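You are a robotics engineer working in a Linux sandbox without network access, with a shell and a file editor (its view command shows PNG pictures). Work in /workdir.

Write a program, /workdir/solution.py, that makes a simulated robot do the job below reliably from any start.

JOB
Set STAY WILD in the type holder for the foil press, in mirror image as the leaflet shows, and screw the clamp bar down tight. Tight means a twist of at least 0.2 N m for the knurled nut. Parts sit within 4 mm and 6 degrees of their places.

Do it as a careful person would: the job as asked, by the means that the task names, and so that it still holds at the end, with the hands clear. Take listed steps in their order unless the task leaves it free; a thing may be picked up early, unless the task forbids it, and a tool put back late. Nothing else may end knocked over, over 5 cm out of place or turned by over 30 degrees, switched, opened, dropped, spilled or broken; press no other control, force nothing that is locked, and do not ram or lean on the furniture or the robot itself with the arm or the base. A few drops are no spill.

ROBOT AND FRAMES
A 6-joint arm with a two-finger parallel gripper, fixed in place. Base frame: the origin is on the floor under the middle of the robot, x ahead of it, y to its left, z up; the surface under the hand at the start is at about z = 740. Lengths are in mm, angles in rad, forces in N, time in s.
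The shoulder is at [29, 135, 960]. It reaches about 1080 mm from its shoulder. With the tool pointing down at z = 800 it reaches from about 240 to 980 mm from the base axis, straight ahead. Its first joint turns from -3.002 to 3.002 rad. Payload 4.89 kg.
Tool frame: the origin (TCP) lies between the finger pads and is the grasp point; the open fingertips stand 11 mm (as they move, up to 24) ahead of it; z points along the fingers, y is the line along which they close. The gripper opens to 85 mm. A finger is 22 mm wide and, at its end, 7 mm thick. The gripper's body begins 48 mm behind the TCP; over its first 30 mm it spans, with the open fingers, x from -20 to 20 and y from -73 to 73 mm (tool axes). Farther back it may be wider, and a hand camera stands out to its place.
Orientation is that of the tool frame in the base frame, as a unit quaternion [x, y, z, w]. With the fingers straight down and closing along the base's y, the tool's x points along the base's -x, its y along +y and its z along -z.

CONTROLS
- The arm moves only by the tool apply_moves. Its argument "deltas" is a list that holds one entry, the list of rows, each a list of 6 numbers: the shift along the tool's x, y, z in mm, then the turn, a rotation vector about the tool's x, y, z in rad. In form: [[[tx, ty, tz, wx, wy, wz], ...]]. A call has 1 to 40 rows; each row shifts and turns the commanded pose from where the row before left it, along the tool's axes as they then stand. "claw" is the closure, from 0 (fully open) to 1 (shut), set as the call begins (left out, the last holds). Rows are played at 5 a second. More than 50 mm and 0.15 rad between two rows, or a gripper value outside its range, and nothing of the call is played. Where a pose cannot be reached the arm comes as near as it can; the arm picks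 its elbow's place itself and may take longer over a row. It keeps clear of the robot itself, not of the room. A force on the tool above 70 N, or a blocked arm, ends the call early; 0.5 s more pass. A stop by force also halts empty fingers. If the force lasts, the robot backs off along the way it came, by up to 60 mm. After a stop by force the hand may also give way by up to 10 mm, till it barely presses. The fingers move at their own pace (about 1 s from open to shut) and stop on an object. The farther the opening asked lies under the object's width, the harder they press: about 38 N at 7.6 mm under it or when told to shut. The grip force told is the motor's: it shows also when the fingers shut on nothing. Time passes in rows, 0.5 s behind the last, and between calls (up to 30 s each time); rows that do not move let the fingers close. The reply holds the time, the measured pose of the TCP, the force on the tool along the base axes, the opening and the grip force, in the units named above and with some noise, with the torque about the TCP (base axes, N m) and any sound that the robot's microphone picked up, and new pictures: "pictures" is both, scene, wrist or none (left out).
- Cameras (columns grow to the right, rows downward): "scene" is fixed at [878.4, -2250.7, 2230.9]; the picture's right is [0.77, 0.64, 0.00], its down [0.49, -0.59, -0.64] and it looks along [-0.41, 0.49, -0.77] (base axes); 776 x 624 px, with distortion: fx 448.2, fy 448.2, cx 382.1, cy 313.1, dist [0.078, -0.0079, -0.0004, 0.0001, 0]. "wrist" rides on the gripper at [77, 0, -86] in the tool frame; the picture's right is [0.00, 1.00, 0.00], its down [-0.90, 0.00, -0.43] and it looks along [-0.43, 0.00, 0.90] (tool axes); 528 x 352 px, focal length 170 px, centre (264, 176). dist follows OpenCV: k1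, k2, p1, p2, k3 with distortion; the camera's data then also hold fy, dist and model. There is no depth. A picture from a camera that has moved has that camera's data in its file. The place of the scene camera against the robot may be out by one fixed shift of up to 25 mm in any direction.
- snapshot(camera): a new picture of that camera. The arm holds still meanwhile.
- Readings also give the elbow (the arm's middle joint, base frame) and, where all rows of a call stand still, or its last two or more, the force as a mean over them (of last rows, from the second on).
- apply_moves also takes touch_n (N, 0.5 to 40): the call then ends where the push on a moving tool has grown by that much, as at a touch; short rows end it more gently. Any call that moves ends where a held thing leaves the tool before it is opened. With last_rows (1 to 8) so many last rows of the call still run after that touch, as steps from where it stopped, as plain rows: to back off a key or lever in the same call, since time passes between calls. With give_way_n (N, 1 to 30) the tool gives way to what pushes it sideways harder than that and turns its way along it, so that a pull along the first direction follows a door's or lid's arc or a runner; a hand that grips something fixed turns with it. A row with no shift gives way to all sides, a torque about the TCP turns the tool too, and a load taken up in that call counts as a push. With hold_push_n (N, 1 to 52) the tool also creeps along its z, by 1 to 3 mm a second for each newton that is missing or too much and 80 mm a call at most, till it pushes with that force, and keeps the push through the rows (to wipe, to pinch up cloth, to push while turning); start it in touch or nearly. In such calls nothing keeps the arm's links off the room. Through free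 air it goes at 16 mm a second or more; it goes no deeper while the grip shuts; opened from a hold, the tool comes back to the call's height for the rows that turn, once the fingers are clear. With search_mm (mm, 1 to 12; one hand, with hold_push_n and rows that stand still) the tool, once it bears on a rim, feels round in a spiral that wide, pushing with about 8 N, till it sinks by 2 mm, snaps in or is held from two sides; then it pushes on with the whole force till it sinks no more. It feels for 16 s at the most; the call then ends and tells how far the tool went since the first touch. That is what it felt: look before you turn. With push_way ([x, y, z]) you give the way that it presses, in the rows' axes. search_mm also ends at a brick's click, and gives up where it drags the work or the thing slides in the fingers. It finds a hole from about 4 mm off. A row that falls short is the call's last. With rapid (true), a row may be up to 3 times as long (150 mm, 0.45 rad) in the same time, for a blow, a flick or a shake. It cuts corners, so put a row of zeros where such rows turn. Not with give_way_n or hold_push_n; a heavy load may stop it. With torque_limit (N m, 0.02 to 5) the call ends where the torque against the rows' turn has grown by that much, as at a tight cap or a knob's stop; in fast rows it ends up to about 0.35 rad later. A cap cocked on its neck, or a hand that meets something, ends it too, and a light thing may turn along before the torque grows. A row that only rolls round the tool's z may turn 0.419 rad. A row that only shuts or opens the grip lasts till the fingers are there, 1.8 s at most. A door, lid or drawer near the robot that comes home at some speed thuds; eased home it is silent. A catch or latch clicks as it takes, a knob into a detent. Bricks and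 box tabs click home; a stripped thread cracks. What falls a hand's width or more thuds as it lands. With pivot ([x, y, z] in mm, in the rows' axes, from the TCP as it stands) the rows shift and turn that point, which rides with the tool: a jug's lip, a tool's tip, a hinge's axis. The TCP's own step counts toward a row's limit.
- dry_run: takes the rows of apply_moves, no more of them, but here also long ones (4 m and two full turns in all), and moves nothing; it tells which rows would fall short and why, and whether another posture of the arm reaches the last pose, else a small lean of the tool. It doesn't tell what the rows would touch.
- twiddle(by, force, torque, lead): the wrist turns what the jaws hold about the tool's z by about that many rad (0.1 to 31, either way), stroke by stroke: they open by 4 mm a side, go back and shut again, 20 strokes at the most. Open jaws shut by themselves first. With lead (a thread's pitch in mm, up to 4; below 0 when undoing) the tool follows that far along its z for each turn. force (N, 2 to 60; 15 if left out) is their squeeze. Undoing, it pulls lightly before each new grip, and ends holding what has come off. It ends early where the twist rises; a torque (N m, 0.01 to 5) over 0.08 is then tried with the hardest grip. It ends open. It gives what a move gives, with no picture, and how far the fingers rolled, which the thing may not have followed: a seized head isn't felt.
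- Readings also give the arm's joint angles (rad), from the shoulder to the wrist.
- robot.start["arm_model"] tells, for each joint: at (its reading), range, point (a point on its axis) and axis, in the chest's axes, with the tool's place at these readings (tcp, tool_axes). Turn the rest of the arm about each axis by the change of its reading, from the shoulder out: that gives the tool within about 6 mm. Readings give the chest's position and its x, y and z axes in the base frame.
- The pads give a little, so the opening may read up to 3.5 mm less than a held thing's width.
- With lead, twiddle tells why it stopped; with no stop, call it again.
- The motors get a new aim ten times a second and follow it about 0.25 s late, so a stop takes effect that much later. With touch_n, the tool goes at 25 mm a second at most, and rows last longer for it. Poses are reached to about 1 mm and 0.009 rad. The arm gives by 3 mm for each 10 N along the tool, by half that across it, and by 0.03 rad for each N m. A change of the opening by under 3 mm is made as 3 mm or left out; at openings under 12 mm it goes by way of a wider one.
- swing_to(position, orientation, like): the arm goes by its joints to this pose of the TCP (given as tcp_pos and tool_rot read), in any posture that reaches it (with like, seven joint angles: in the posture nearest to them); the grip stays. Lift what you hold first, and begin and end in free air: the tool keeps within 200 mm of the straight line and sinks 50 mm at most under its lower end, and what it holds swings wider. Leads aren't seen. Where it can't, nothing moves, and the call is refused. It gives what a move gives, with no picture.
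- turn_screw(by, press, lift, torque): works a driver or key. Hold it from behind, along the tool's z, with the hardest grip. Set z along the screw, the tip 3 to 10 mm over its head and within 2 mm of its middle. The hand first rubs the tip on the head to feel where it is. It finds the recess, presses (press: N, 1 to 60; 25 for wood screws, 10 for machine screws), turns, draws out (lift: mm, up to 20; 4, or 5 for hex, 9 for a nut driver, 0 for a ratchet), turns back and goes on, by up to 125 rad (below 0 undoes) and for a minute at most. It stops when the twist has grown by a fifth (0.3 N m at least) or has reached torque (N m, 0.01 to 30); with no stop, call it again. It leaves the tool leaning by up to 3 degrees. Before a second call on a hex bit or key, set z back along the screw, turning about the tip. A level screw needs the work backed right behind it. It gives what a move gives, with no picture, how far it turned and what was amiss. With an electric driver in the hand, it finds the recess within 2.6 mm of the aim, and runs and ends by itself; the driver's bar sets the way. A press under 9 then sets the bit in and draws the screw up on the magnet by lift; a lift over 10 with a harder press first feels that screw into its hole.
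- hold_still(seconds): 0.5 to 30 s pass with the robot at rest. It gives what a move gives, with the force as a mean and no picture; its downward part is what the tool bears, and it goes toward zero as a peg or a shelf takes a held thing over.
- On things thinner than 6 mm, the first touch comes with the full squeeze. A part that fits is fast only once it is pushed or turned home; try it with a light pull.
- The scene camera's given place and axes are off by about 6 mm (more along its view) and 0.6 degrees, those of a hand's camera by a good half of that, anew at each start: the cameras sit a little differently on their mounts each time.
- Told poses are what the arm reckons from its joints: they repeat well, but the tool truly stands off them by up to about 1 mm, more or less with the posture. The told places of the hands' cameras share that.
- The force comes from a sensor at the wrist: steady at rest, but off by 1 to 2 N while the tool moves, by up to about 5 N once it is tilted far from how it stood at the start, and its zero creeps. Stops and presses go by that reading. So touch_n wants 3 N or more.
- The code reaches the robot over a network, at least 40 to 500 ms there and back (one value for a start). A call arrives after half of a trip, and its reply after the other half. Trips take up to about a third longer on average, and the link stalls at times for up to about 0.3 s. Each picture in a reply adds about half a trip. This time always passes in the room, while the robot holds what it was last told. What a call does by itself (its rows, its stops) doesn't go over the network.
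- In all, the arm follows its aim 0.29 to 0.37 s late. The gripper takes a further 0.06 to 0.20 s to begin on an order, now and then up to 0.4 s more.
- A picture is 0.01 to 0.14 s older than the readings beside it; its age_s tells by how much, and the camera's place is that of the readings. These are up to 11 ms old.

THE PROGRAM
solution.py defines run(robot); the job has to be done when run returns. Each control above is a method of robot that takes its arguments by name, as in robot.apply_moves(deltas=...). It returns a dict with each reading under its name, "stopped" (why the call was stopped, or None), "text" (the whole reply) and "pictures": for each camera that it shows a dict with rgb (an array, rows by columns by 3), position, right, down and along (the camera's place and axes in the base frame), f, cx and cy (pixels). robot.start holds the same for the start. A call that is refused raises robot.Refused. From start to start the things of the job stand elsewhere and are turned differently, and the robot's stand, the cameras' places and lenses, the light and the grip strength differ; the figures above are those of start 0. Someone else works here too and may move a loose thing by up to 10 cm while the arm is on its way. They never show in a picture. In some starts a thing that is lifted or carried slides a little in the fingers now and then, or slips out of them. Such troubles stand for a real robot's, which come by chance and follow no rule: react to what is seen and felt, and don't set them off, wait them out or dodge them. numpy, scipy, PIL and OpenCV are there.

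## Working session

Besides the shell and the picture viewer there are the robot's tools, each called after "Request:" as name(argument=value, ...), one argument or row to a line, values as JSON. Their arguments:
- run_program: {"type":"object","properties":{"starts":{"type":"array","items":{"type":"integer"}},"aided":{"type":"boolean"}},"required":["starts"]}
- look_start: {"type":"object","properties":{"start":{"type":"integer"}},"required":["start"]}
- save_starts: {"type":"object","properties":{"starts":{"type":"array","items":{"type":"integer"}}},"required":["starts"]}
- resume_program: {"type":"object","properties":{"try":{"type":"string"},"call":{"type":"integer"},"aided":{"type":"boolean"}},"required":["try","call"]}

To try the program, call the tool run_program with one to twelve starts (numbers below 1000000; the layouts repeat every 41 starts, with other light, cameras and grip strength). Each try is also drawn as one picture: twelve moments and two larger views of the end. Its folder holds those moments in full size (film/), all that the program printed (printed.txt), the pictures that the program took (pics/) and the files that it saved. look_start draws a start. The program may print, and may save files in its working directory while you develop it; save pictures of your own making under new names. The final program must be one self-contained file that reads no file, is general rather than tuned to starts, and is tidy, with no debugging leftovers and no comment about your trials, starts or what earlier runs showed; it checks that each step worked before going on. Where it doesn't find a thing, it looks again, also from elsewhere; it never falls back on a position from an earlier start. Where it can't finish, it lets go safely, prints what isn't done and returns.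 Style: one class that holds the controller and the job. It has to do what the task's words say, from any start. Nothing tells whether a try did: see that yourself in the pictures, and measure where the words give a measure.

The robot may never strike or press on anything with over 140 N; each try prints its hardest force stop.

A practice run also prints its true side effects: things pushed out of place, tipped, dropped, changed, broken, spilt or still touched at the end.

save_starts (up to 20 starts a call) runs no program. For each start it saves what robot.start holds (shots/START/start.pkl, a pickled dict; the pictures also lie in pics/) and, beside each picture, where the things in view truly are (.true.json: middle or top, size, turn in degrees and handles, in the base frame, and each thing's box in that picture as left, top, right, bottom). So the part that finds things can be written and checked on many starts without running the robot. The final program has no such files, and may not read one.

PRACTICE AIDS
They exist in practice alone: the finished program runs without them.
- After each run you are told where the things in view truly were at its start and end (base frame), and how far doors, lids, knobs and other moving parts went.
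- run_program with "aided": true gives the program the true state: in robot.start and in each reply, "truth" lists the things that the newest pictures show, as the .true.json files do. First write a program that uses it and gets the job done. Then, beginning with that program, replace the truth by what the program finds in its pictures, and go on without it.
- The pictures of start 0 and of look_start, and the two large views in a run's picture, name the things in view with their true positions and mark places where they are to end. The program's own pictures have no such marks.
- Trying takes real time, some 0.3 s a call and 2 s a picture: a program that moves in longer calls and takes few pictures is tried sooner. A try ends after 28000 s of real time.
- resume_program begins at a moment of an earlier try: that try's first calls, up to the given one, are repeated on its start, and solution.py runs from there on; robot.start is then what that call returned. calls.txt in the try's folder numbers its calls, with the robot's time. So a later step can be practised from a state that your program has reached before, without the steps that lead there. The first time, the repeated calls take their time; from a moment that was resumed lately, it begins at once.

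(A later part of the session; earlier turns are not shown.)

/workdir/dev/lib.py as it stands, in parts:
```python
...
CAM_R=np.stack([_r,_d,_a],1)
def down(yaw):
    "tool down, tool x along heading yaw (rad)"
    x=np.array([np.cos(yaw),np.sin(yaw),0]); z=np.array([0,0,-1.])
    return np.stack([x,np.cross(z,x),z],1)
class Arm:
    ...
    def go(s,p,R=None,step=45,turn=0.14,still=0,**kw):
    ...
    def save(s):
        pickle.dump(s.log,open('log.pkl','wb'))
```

Request:
run_program(
  starts=[19],
  aided=true,
)

```text
start 19: the program ran to its end; ended at 173 s after 66 calls; force stops 0; side effects: none; picture: runs/005_start19/film.png
truly, at the start (base frame, mm): type holder middle [547.0, 487.0, 761.0], turned -34.0 degrees; letter s type block middle [430.0, 817.0, 752.0], turned -83.0 degrees; letter t type block middle [814.0, 194.0, 760.0], turned -113.0 degrees; letter a type block middle [679.0, 279.0, 760.0], turned -5.0 degrees; letter y type block middle [209.0, 750.0, 760.0], turned -106.0 degrees; star type block middle [305.0, 707.0, 760.0], turned -41.0 degrees; letter w type block middle [411.0, 657.0, 760.0], turned -137.0 degrees; letter i type block middle [739.0, 237.0, 760.0], turned 3.0 degrees; letter l type block middle [519.0, 700.0, 752.0], turned 145.0 degrees; letter d type block middle [365.0, 577.0, 760.0], turned -68.0 degrees; clamp bar middle [806.0, 330.0, 760.0], turned -36.0 degrees; knurled nut middle [723.0, 308.0, 758.0], turned -36.0 degrees; knurled nut middle [854.0, 215.0, 758.0], turned -36.0 degrees; clamp bar board middle [765.0, 271.0, 748.0], turned -36.0 degrees
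truly, at the end (base frame, mm): type holder middle [547.0, 487.0, 761.0], turned -34.0 degrees; letter s type block middle [430.0, 817.0, 752.0], turned -83.0 degrees; letter t type block middle [814.0, 194.0, 760.0], turned -113.0 degrees; letter a type block middle [679.0, 279.0, 760.0], turned -5.0 degrees; letter y type block middle [209.0, 750.0, 760.0], turned -106.0 degrees; star type block middle [305.0, 707.0, 760.0], turned -41.0 degrees; letter w type block middle [411.0, 657.0, 760.0], turned -137.0 degrees; letter i type block middle [739.0, 237.0, 760.0], turned 3.0 degrees; letter l type block middle [519.0, 700.0, 752.0], turned 145.0 degrees; letter d type block middle [365.0, 577.0, 760.0], turned -68.0 degrees; clamp bar middle [806.0, 330.0, 760.0], turned -36.0 degrees; knurled nut middle [723.0, 308.0, 758.0], turned -36.0 degrees; knurled nut middle [854.0, 215.0, 758.0], turned -36.0 degrees; clamp bar board middle [765.0, 271.0, 748.0], turned -36.0 degrees
46 -0.54 -0.18] rot [0.0035 0.0046 0.0044] F [-0.2, -0.3, -0.1] w 85.2 t 124.6 None
go [728.1 225.1 880. ] err [-0.1  0.1 -0.3] rot [0. 0. 0.] F [-0.6, 0.1, -0.9] w 85.2 t 126.5 None
go [499. 680. 880.] err [-1.4 -0.7  1. ] rot [ 0.0026 -0.0011 -0.0005] F [0.7, -0.3, -0.1] w 85.2 t 130.2 None
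letter l type block
go [555. 736. 802.] err [-0.93 -0.63  0.7 ] rot [ 0.0015 -0.0037 -0.0005] F [-1.1, -1.7, 1.9] w 85.2 t 132.3 None
go [507.6 688.6 804. ] err [ 1.06  0.26 -0.98] rot [-0.0054  0.0033  0.0016] F [0.1, 0.1, -0.6] w 85.2 t 134.8 None
go [508.7 688.9 880. ] err [ 0.  -0.1 -0.1] rot [-0.0007  0.0018  0.0002] F [-0.4, -0.4, -0.4] w 85.2 t 136.7 None
go [345. 557. 880.] err [-0.6  0.2 -0.6] rot [ 0.0038 -0.0092 -0.0031] F [0.6, -0.1, -0.3] w 85.2 t 138.9 None
letter d type block
go [401. 613. 810.] err [-0.03 -0.33 -0.4 ] rot [-0.0004  0.0063  0.0014] F [0.0, -0.6, -0.2] w 85.2 t 141.3 None
go [353.6 565.6 812. ] err [-0.24 -0.24  0.02] rot [ 0.0015 -0.0029  0.0013] F [0.4, -0.2, -0.2] w 85.2 t 143.8 None
go [353.4 565.4 880. ] err [0.  0.2 0. ] rot [0. 0. 0.] F [0.2, 0.0, -0.8] w 85.2 t 145.6 None
go [786. 310. 880.] err [ 0.5  0.7 -1.7] rot [-0.0034  0.0029 -0.0031] F [0.2, -0.4, -0.5] w 85.2 t 149.2 None
clamp bar
go [842. 366. 803.] err [-0.53  0.37  0.4 ] rot [-0.0018 -0.0008 -0.0031] F [0.2, -0.6, -0.3] w 85.2 t 151.5 None
go [794.6 318.6 805. ] err [1.06 0.06 0.32] rot [ 0.006  -0.0014  0.005 ] F [-0.1, -0.1, -0.3] w 85.2 t 153.9 None
go [795.7 318.7 880. ] err [ 0.   0.2 -0.7] rot [0.002  0.0011 0.0004] F [-0.2, 0.0, -0.6] w 85.2 t 155.8 None
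go [703. 288. 880.] err [-0.3 -0.9  0.3] rot [-0.0018 -0.0008 -0.0005] F [0.4, 0.1, -0.6] w 85.2 t 157.8 None
knurled nut
go [759. 344. 808.] err [-0.33  0.87  0.2 ] rot [-0.0018 -0.0008 -0.0005] F [0.0, -0.4, -0.2] w 85.2 t 160.1 None
go [711.6 296.6 810. ] err [ 0.56 -0.14  0.12] rot [-0.001   0.003   0.0007] F [-0.6, -0.3, -0.4] w 85.2 t 162.5 None
go [712.2 296.5 880. ] err [-0.5 -0.8 -0.1] rot [0. 0. 0.] F [-0.3, -0.3, -0.5] w 85.2 t 164.3 None
go [834. 195. 880.] err [-0.3  0.9  0.5] rot [-0.0037 -0.0015 -0.0005] F [-0.2, -0.2, -0.5] w 85.2 t 166.3 None
knurled nut
go [890. 251. 808.] err [ 0.57 -0.03 -0.5 ] rot [ 0.0045 -0.0003 -0.0005] F [0.2, -0.6, 0.2] w 85.2 t 168.5 None
go [842.6 203.6 810. ] err [ 0.76 -0.24  0.92] rot [-0.0021  0.0004  0.0009] F [-0.2, -0.2, -0.6] w 85.2 t 171.0 None
go [843.4 203.4 900. ] err [-1.   0.2 -0.6] rot [ 0.0011  0.0026 -0.0002] F [-0.2, 0.1, -0.5] w 85.2 t 172.8 None
```

```bash
cd /workdir; head -5 runs/005_start19/printed.txt; python3 -c "
import cv2,glob,numpy as np
f=sorted(glob.glob('runs/005_start19/pics/*wrist.png'));print(len(f))
ims=[cv2.imread(n) for n in f]
h=[cv2.resize(i[:260],None,fx=1.8,fy=1.8,interpolation=cv2.INTER_CUBIC) for i in ims[1:14]]
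cv2.imwrite('dev/m.png',np.vstack([np.hstack(h[i*2:i*2+2]) for i in range(3)]))
cv2.imwrite('dev/m1.png',np.vstack([np.hstack(h[i*2+7:i*2+9]) for i in range(3)]))
h=[cv2.resize(i[135:235,214:314] if k%2 else i[80:180,214:314],None,fx=3,fy=3,interpolation=cv2.INTER_CUBIC) for k,i in enumerate(ims[14:])]
cv2.imwrite('dev/m2.png',np.vstack([np.hstack(h[i*6:i*6+6]) for i in range(4)]))
"
```

```text
{'name': 'type holder', 'centre': [547.0, 487.0, 761.0], 'size': [260.0, 70.0, 43.0], 'yaw': -34.0, 'tilt': 0, 'foot_top_z': [740.0, 783.0]}
{'name': 'letter s type block', 'centre': [430.0, 817.0, 752.0], 'size': [19.0, 36.0, 23.0], 'yaw': -83.0, 'tilt': 0, 'foot_top_z': [740.0, 763.0]}
{'name': 'letter t type block', 'centre': [814.0, 194.0, 760.0], 'size': [20.0, 36.0, 23.0], 'yaw': -113.0, 'tilt': 0, 'foot_top_z': [748.0, 771.0]}
{'name': 'letter a type block', 'centre': [679.0, 279.0, 760.0], 'size': [23.0, 36.0, 23.0], 'yaw': -5.0, 'tilt': 0, 'foot_top_z': [748.0, 771.0]}
{'name': 'letter y type block', 'centre': [209.0, 750.0, 760.0], 'size': [22.0, 36.0, 23.0], 'yaw': -106.0, 'tilt': 0, 'foot_top_z': [748.0, 771.0]}
38
```

View /workdir/dev/m.png

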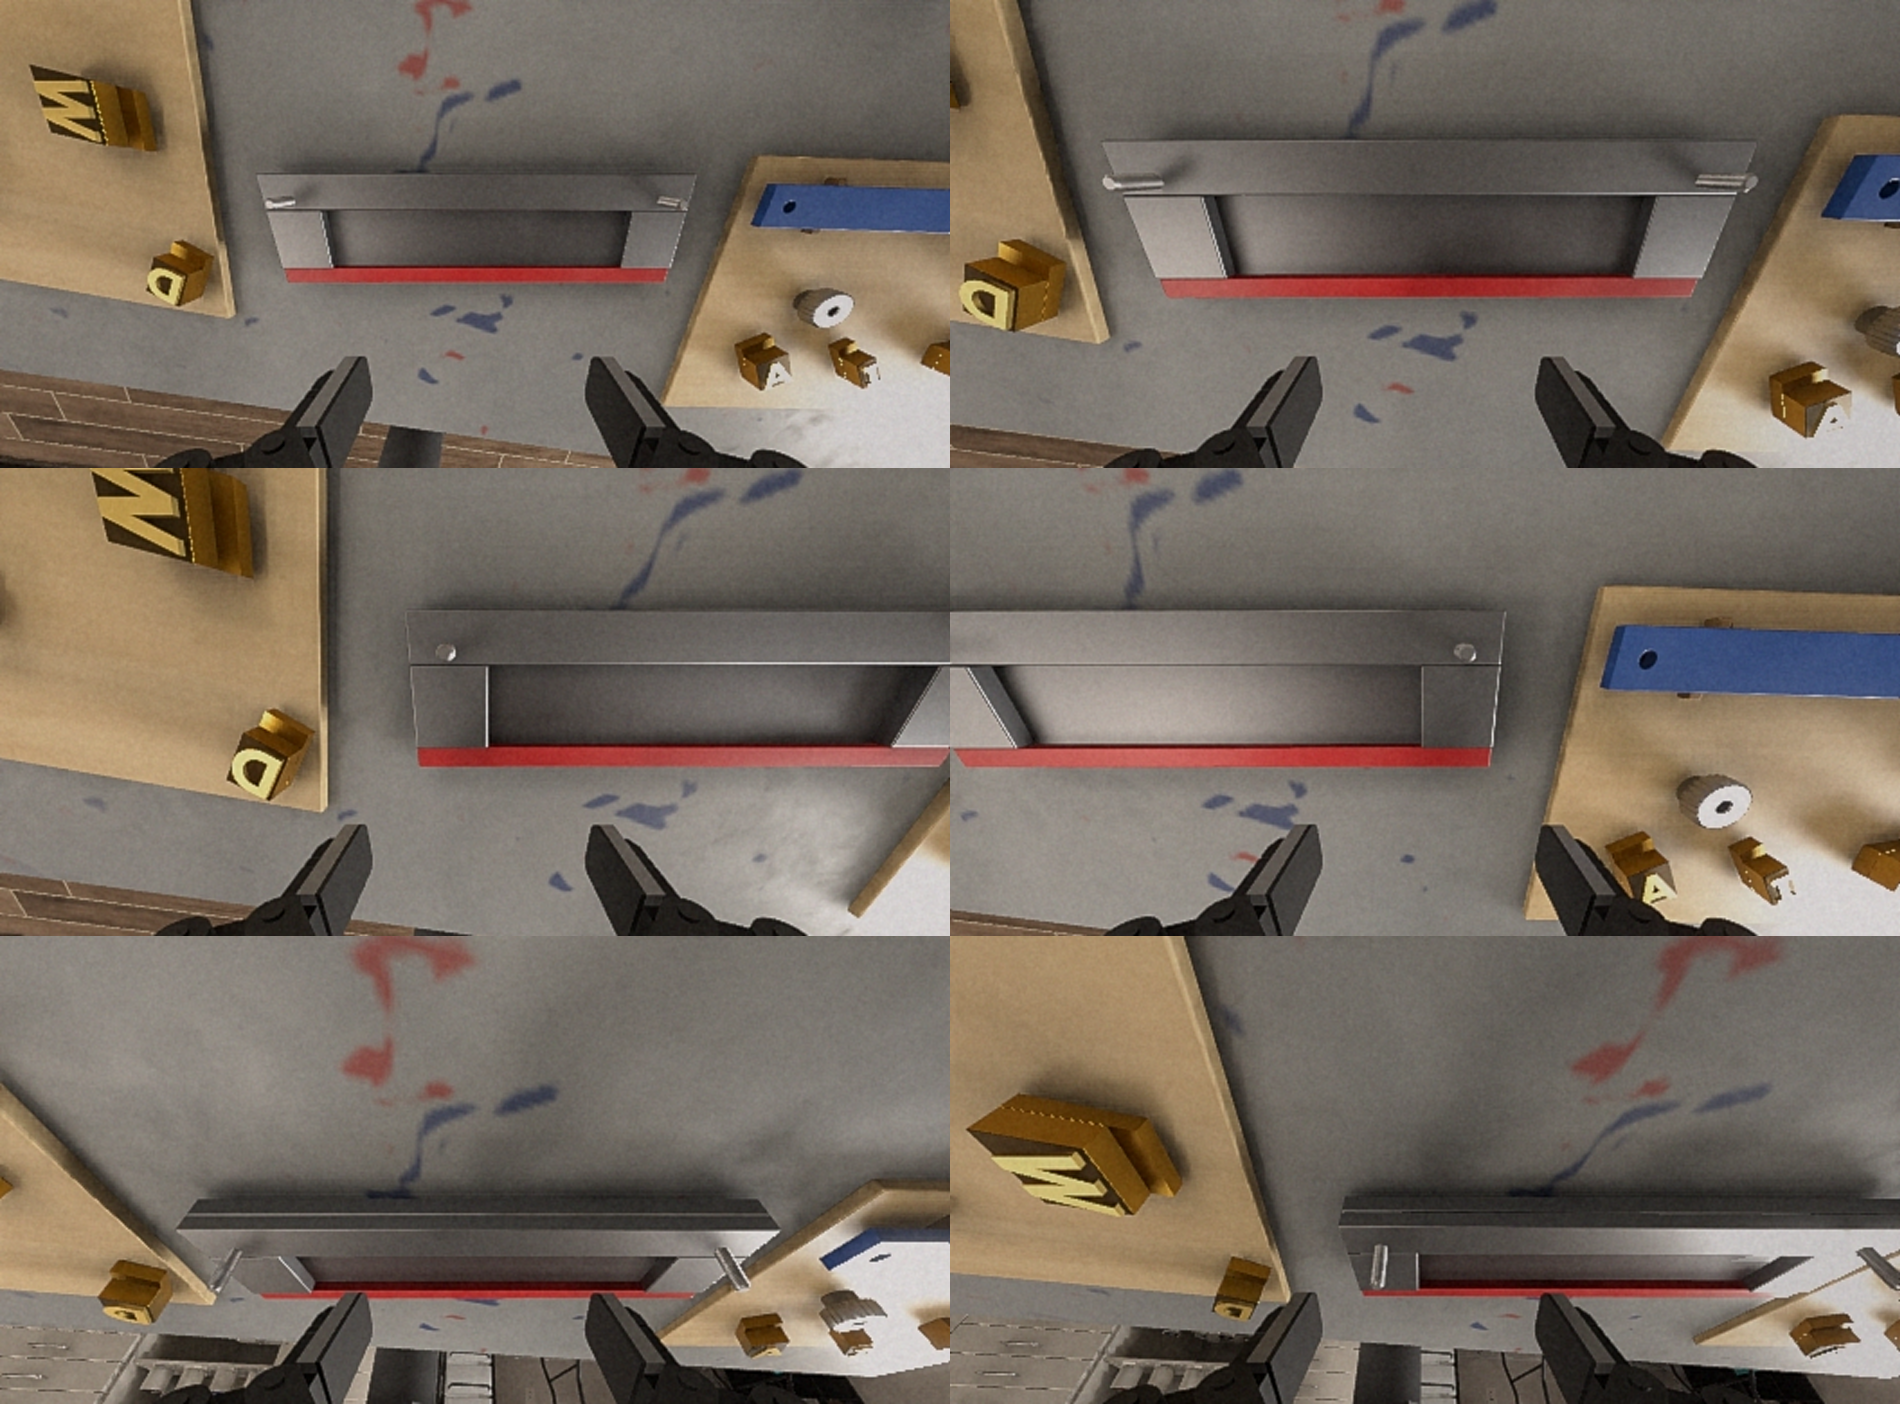

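View /workdir/dev/m1.png

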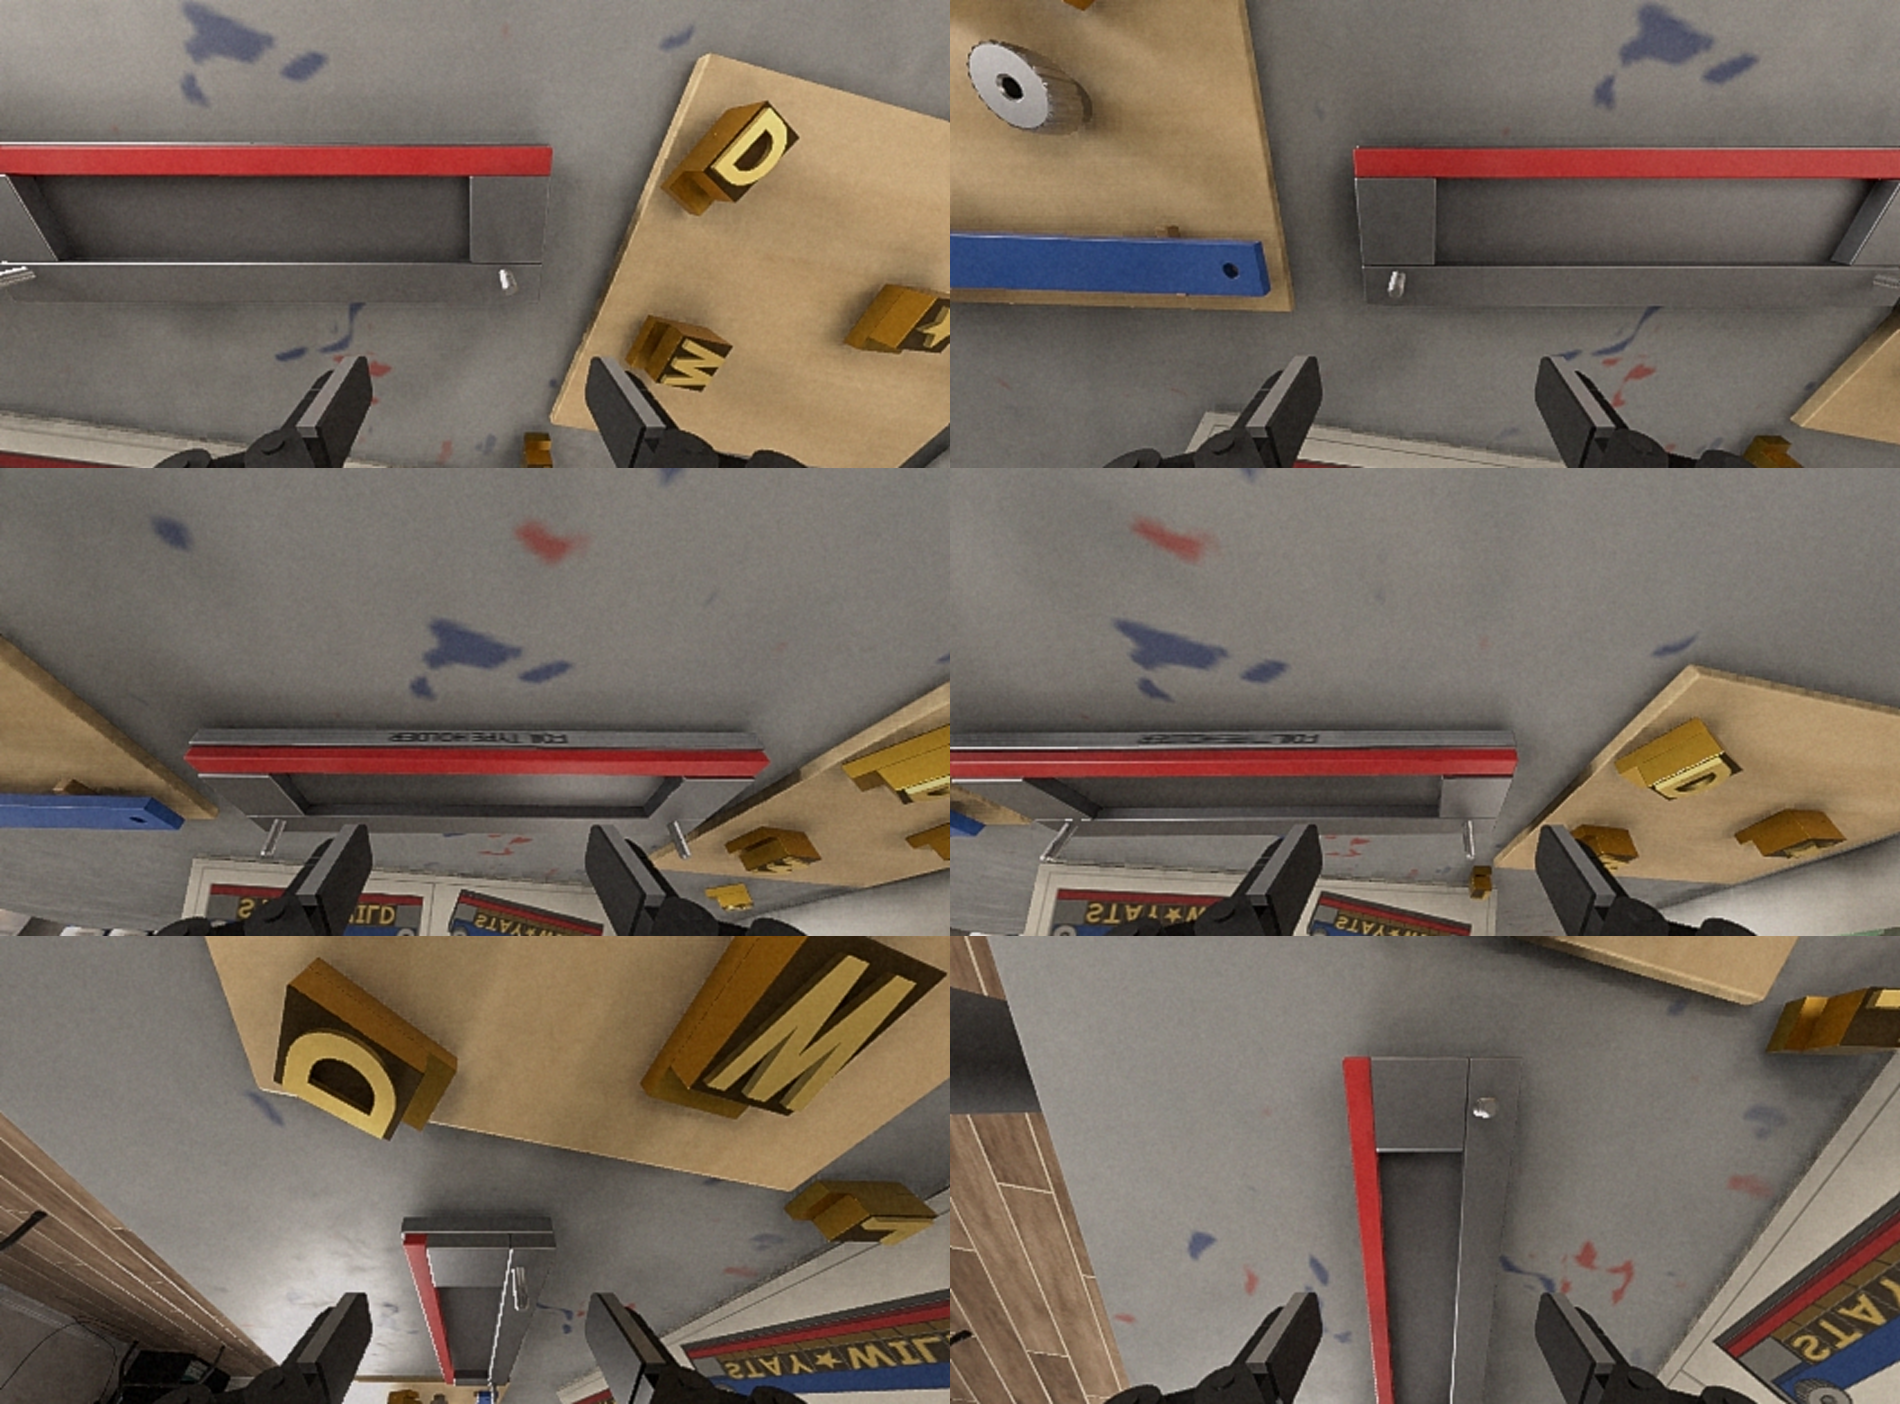

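View /workdir/dev/m2.png

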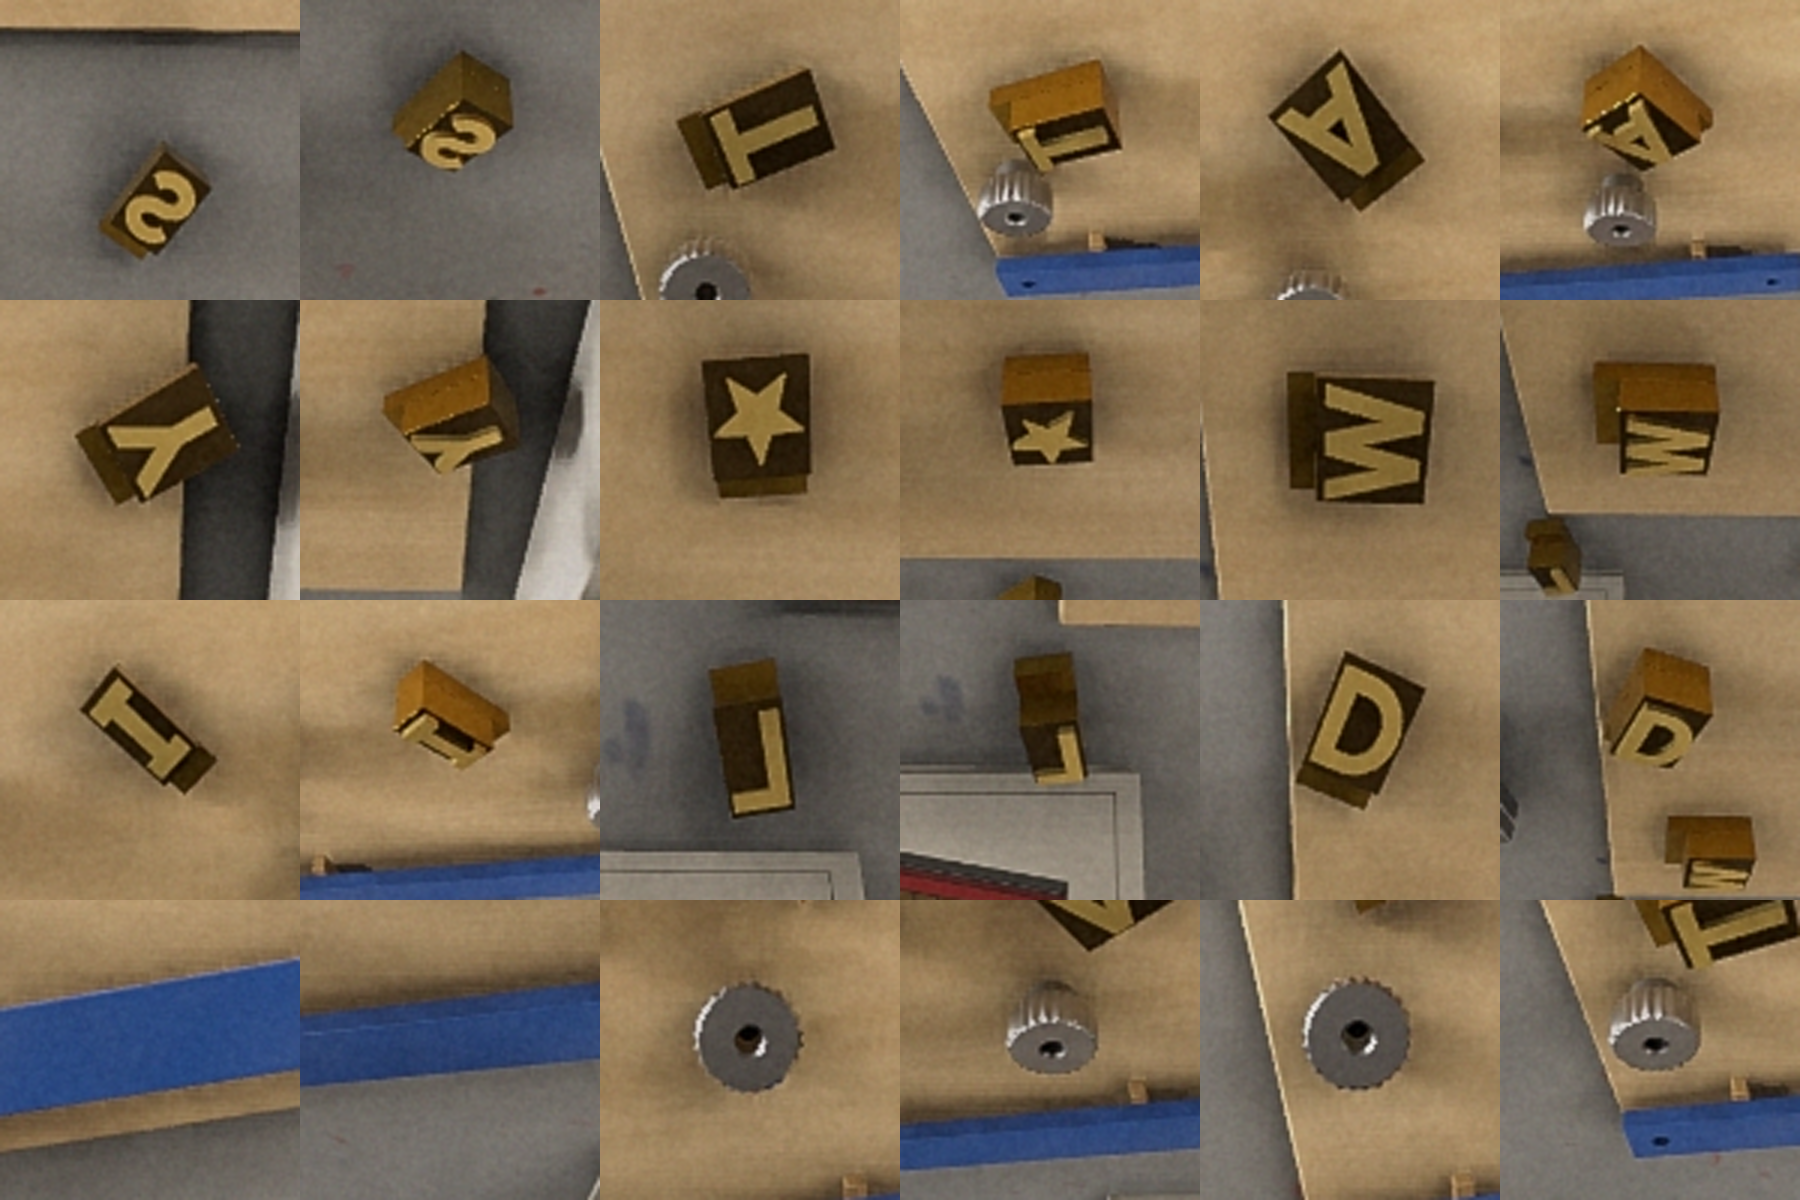

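```bash
cd /workdir
cat > dev/geo.py <<'EOF'
import numpy as np, cv2, pickle
from scipy.spatial.transform import Rotation as Rot
def load(run):
    L=pickle.load(open(f'/workdir/runs/{run}/log.pkl','rb'))
    return [l for l in L if l.get('pictures') and 'wrist' in l['pictures']]
def cam(l):
    p=l['pictures']['wrist']
    R=np.stack([p['right'],p['down'],p['along']],1); u,_,v=np.linalg.svd(R)
    return u@v,np.array(p['position']),p['f'],p['cx'],p['cy']
def proj(c,X,off=-0.5):
    R,t,f,cx,cy=c; q=(X-t)@R
    return np.stack([f*q[...,0]/q[...,2]+cx+off,f*q[...,1]/q[...,2]+cy+off],-1)
def ortho(img,c,o,ex,ey,xr,yr,s):
    xs=np.arange(xr[0],xr[1],1/s); ys=np.arange(yr[1],yr[0],-1/s)
    X=o+xs[None,:,None]*ex+ys[:,None,None]*ey
    uv=proj(c,X).astype(np.float32)
    return cv2.remap(img,uv[...,0],uv[...,1],cv2.INTER_CUBIC)
EOF
cd dev; python3 -c "
from geo import *
L=load('005_start19')
for l in L[:4]:
    R,t,*_=cam(l); Rt=Rot.from_quat(l['tool_rot']).as_matrix()
    print(np.round(Rt.T@(t-l['tcp_pos']),2), np.round(Rot.from_matrix(Rt.T@R).as_rotvec(),4), l['pictures']['wrist']['age_s'],l['pictures']['wrist']['right'])
hy=np.radians(-34); ex=np.array([np.cos(hy),np.sin(hy),0]); ey=np.array([-np.sin(hy),np.cos(hy),0])
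out=[]
for i in (1,2,7,8):
    im=ortho(L[i]['pictures']['wrist']['rgb'],cam(L[i]),np.array([547,487,758.]),ex,ey,(-140,140),(-40,40),6)
    for x in range(-140,140,10): cv2.line(im,((x+140)*6,0),((x+140)*6,8 if x%50 else 20),(0,255,0))
    for y in range(-40,40,10): cv2.line(im,(0,(40-y)*6),(10 if y else 25,(40-y)*6),(0,255,0))
    out.append(im)
cv2.imwrite('m.png',np.vstack(out)[:,:,::-1])
"
```

```text
[ 77.12  -0.4  -86.14] [-0.3499 -0.3473  1.5435] 0.021 [ 8.283e-01 -5.604e-01  8.000e-04]
[ 77.28  -0.87 -86.34] [-0.35   -0.3486  1.5446] 0.034 [ 8.275e-01 -5.614e-01  4.000e-04]
[ 77.14  -0.54 -86.14] [-0.3501 -0.3489  1.544 ] 0.017 [ 8.278e-01 -5.611e-01  2.000e-04]
[ 77.2   -0.46 -86.24] [-0.3496 -0.3487  1.5436] 0.036 [ 8.280e-01 -5.607e-01 -1.000e-04]
```

View /workdir/dev/m.png

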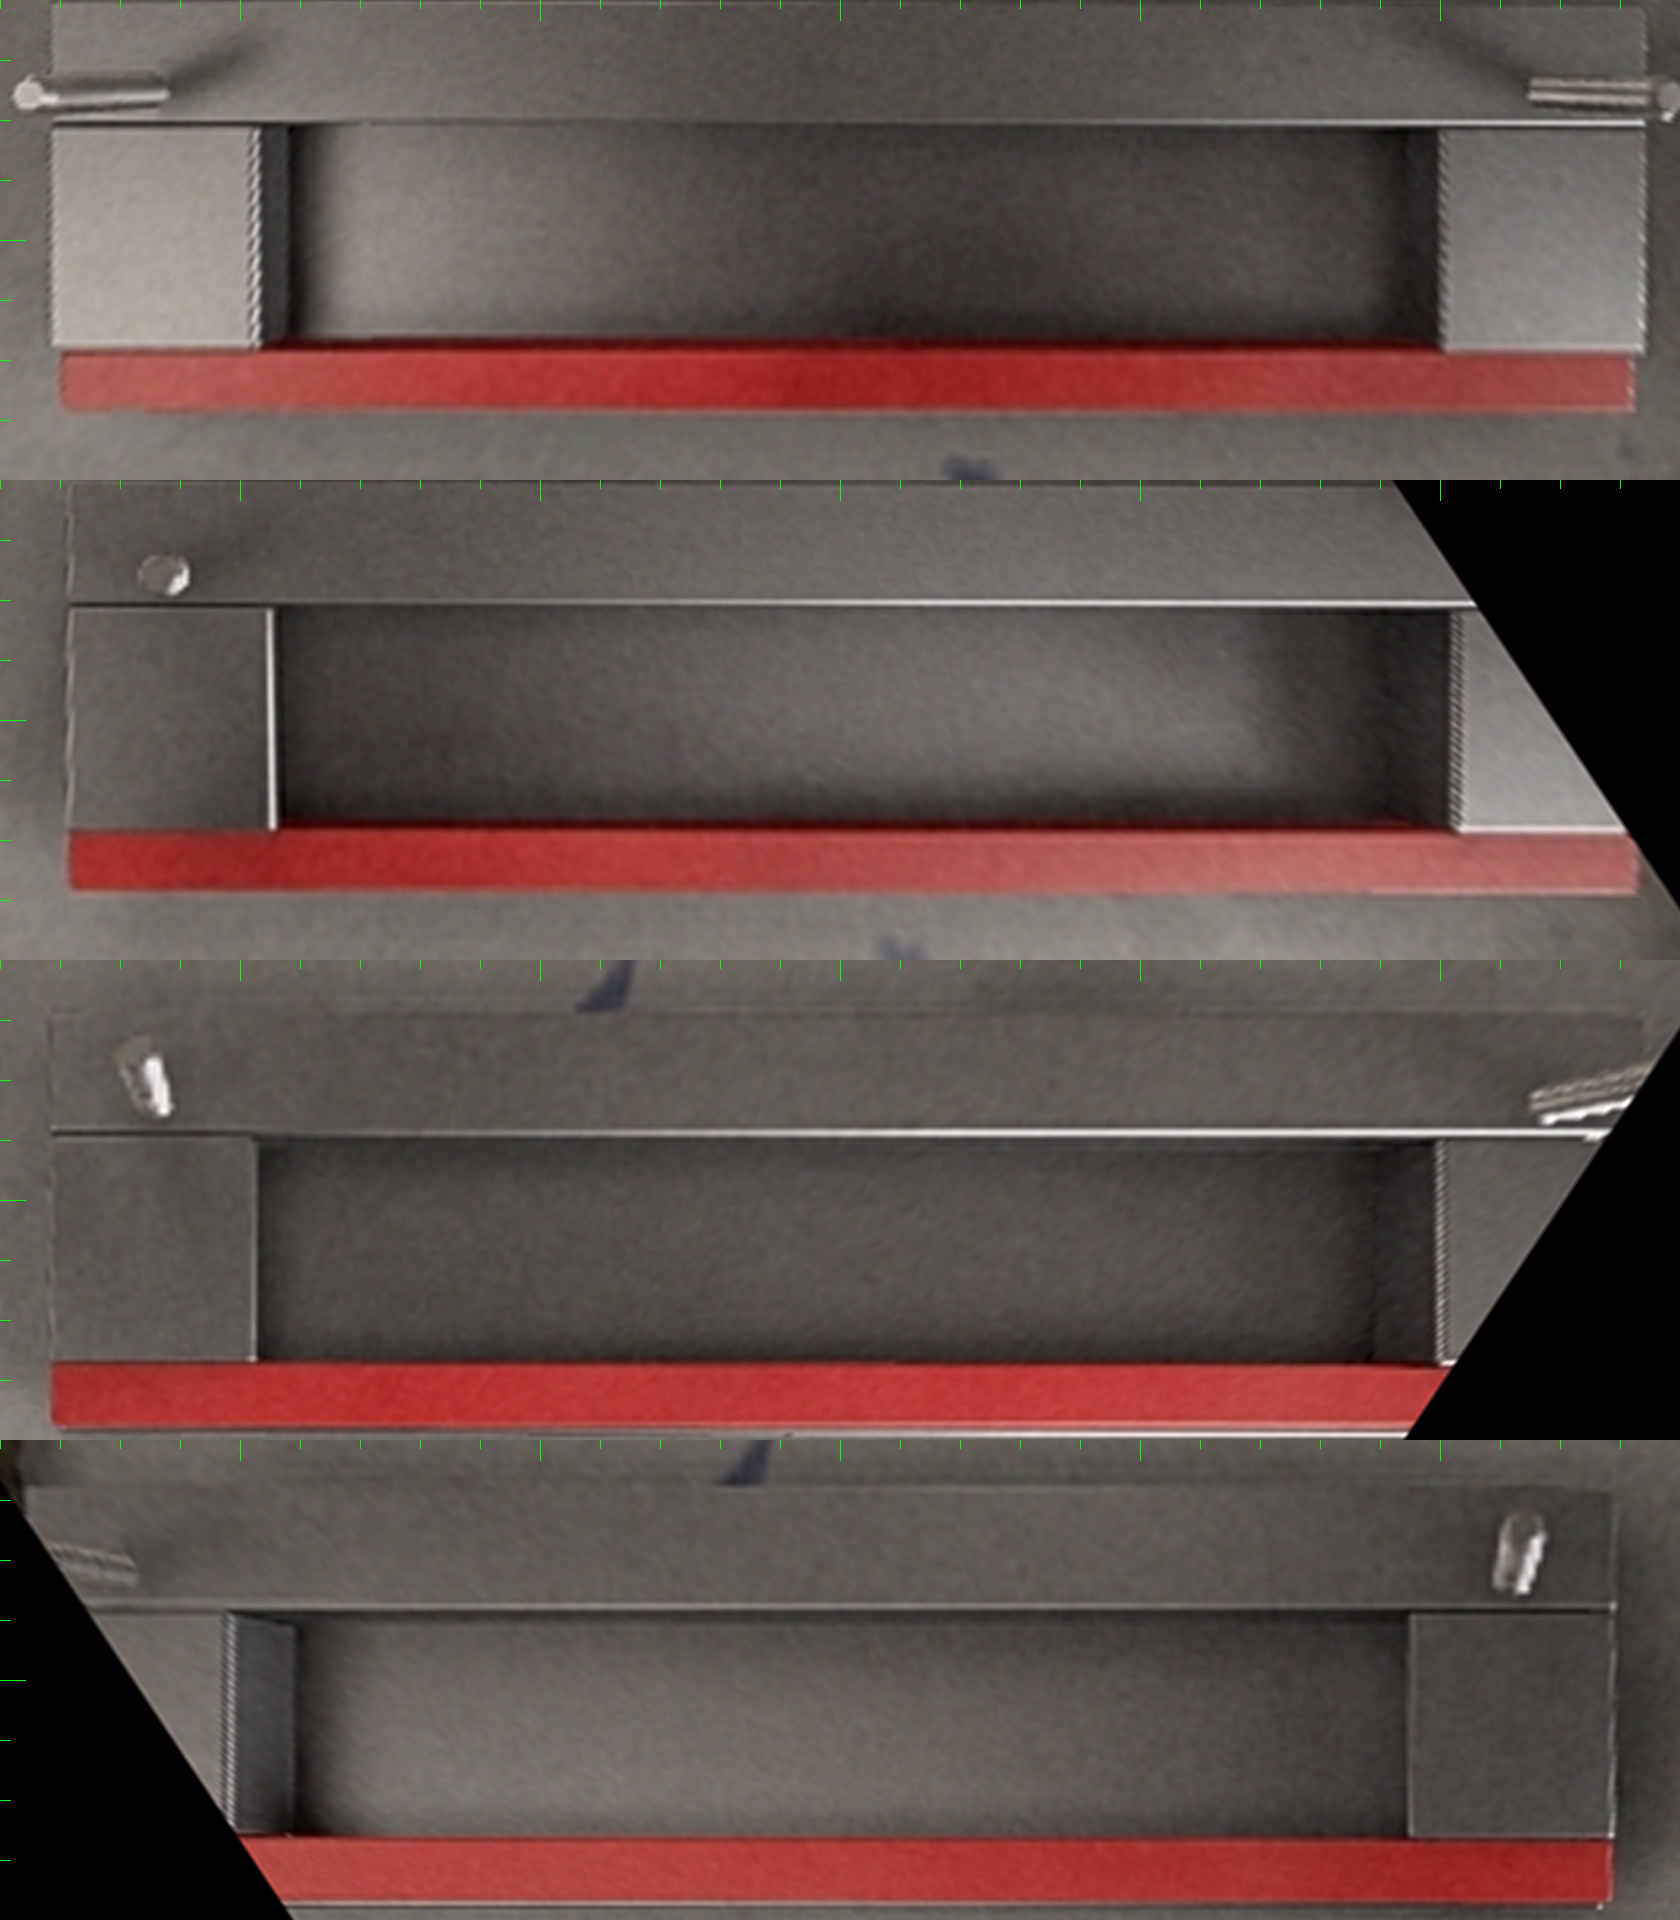

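```bash
cd /workdir; python3 -c "
import pickle,numpy as np
for s in range(30):
    d=pickle.load(open(f'shots/{s}/start.pkl','rb'));p=d['pictures']['scene']
    print(s,p['position'],p['along'],p['f'],p['rgb'].shape, d['pictures']['wrist']['f'], d['pictures']['wrist']['cx'], d['chest position'])
"
```

```text
0 [  878.4 -2250.7  2230.9] [-0.4114  0.4909 -0.768 ] 448.2 (624, 776, 3) 169.7 264.0 [0.1, 0.0, 959.9]
1 [  693.5 -2285.6  2257.6] [-0.2006  0.5282 -0.8251] 348.2 (624, 776, 3) 169.7 264.0 [-0.0, 0.2, 959.8]
2 [-903.4 1119.5 1679.6] [ 0.6809 -0.6184 -0.3925] 577.2 (624, 776, 3) 169.7 264.0 [-0.0, 0.0, 960.1]
3 [-1474.6   987.9  1448.2] [ 0.8192 -0.5105 -0.2614] 503.6 (624, 776, 3) 169.7 264.0 [0.1, 0.1, 959.8]
4 [-1236.3   616.   1659.1] [ 0.7971 -0.427  -0.4269] 405.8 (624, 776, 3) 169.7 264.0 [-0.1, 0.1, 960.0]
5 [ 1474.  -1793.7  2259.9] [-0.6605  0.3485 -0.6651] 341.1 (624, 776, 3) 169.7 264.0 [0.1, -0.1, 960.1]
6 [-811.2  558.3 2219.2] [ 0.6056 -0.3856 -0.6961] 413.5 (624, 776, 3) 169.7 264.0 [0.2, -0.1, 960.1]
7 [ 1213.4 -2372.   1749.1] [-0.6646  0.5955 -0.4512] 376.0 (624, 776, 3) 169.7 264.0 [0.0, -0.1, 959.9]
8 [-790.6  956.6 1316.4] [ 0.7153 -0.6343 -0.2933] 494.8 (624, 776, 3) 169.7 264.0 [0.0, 0.0, 960.0]
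9 [-869.1 1126.5 1842. ] [ 0.6352 -0.6141 -0.4684] 608.5 (624, 776, 3) 169.7 264.0 [-0.0, 0.0, 959.9]
10 [  711.7 -2397.9  2031.5] [-0.2706  0.6327 -0.7256] 431.2 (624, 776, 3) 169.7 264.0 [-0.1, 0.1, 959.9]
11 [  784.4 -2375.3  2039.8] [-0.4044  0.596  -0.6937] 500.7 (624, 776, 3) 169.7 264.0 [0.1, -0.1, 960.1]
12 [-1377.   1331.5  2003.8] [ 0.6473 -0.6219 -0.4409] 719.8 (624, 776, 3) 169.7 264.0 [-0.0, 0.1, 960.0]
13 [-1301.9   676.4  2121.5] [ 0.7038 -0.4516 -0.5483] 522.6 (624, 776, 3) 169.7 264.0 [-0.1, -0.2, 959.9]
14 [-881.2 1332.7 1748.6] [ 0.6055 -0.6632 -0.4399] 634.3 (624, 776, 3) 169.7 264.0 [-0.0, 0.0, 960.0]
15 [ 1186.3 -2631.6  2123.4] [-0.4381  0.6915 -0.5743] 651.1 (624, 776, 3) 169.7 264.0 [0.1, 0.0, 960.3]
16 [  837.  -2691.9  2262.3] [-0.3059  0.684  -0.6622] 598.8 (624, 776, 3) 169.7 264.0 [-0.1, 0.1, 960.1]
17 [-984.1  922.5 2168.8] [ 0.6121 -0.5298 -0.5871] 584.0 (624, 776, 3) 169.7 264.0 [-0.2, 0.2, 960.0]
18 [-1366.1   192.1  1660.4] [ 0.8929 -0.2544 -0.3714] 353.7 (624, 776, 3) 169.7 264.0 [0.0, -0.0, 960.0]
19 [-1309.    463.1  2314.9] [ 0.6972 -0.3783 -0.6089] 495.1 (624, 776, 3) 169.7 264.0 [-0.1, -0.0, 959.9]
20 [ 1904.7 -1949.5  1276.3] [-0.9124  0.3793 -0.154 ] 319.4 (624, 776, 3) 169.7 264.0 [0.1, -0.1, 960.0]
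21 [-1638.7    23.1  1279. ] [ 0.957  -0.2253 -0.1828] 366.0 (624, 776, 3) 169.7 264.0 [0.0, 0.1, 960.0]
22 [  693.2 -2359.1  2219.3] [-0.1708  0.5513 -0.8166] 344.0 (624, 776, 3) 169.7 264.0 [-0.2, -0.0, 959.9]
23 [-1307.2   102.5  1990.6] [ 0.8157 -0.2383 -0.5272] 357.8 (624, 776, 3) 169.7 264.0 [-0.0, 0.1, 959.8]
24 [  730.1 -2685.1  1694.8] [-0.243   0.7801 -0.5766] 531.3 (624, 776, 3) 169.7 264.0 [0.2, 0.1, 960.2]
25 [ 1561.  -2001.8  2182.4] [-0.6866  0.3519 -0.6362] 336.3 (624, 776, 3) 169.7 264.0 [-0.0, 0.0, 960.0]
26 [-722.6  557.1 2267.2] [ 0.5251 -0.4196 -0.7404] 441.0 (624, 776, 3) 169.7 264.0 [0.1, -0.0, 959.9]
27 [-559.7  725.2 2257.2] [ 0.4861 -0.448  -0.7503] 458.6 (624, 776, 3) 169.7 264.0 [0.0, 0.2, 960.0]
28 [-812.1  524.5 2282.5] [ 0.5811 -0.3716 -0.724 ] 405.1 (624, 776, 3) 169.7 264.0 [0.1, 0.2, 959.9]
29 [  646.1 -2423.4  1962.2] [-0.1974  0.6783 -0.7078] 417.8 (624, 776, 3) 169.7 264.0 [0.1, -0.0, 959.9]
```

```bash
cd /workdir; cat dev/lib.py > solution.py; cat >> solution.py <<'EOF'
def run(robot):
    A=Arm(robot)
    import json
    def tool(l):
        p=l['pictures']['wrist']; R=np.stack([p['right'],p['down'],p['along']],1)
        return R@CAM_R.T
    A.go([550,106,1120],down(np.pi))
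    for a in np.radians([40,70,100,127]):
        A.go([60+600*np.cos(a),600*np.sin(a),1120],down(np.pi+a-0.3))
    P=np.array([-440,650,1130.])
    a=np.radians(138.4)
    for da,claw in ((0,0),(0,0.7),(0,1),(np.pi/2,1),(np.pi/2,0),(np.pi/4,0),(-np.pi/2,0.),(-np.pi*0.9,0.7)):
        A.go(P,down(np.pi+a+da),claw=claw,still=8,pictures='both')
    A.go([-300,480,1120],down(np.pi+a))
    for a in np.radians([100,70,45]):
        A.go([60+600*np.cos(a),600*np.sin(a),1120],down(np.pi+a))
    # small steps
    A.go([470,420,900],down(np.pi*1.25),claw=0,still=3)
    def show(l): print(l['t'],l['tcp_pos'],l['tool_rot'],l['joint angles'],l['wrist_force'],l['grip_width'])
    for i in range(4): show(robot.apply_moves(deltas=[[[0]*6]]))
    for d in (0.2,0.2,0.2,0.2,0.2,-0.2,-0.2,-0.2,-0.2,-0.5,-0.5,0.5,0.5,1,-1,3,-3):
        print(d,end=' '); show(robot.apply_moves(deltas=[[[0,d,0,0,0,0],[0]*6]]))
    for d in (0.2,0.2,0.2,0.2,-0.2,-0.2,-0.2,-0.5,-0.5,0.5,0.5,1,-1,3,-3):
        print(d,end=' '); show(robot.apply_moves(deltas=[[[d,0,0,0,0,0],[0]*6]]))
    for d in (0.002,0.002,0.002,0.002,-0.002,-0.002,-0.002,-0.005,-0.005,0.005):
        print(d,end=' '); show(robot.apply_moves(deltas=[[[0,0,0,0,0,d],[0]*6]]))
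    print('claw')
    for c in (0,0.1,0.2,0.3,0.4,0.5,0.6,0.7,0.8,0.9,1,0.5):
        A.last=robot.apply_moves(deltas=[[[0]*6]*4],claw=c,pictures='wrist'); A.log.append(A.last); print(c,end=' ');show(A.last)
    print(robot.dry_run(deltas=[[[-600,0,0,0,0,0]]]))
    A.save()
EOF
```

```text
(no output)
```

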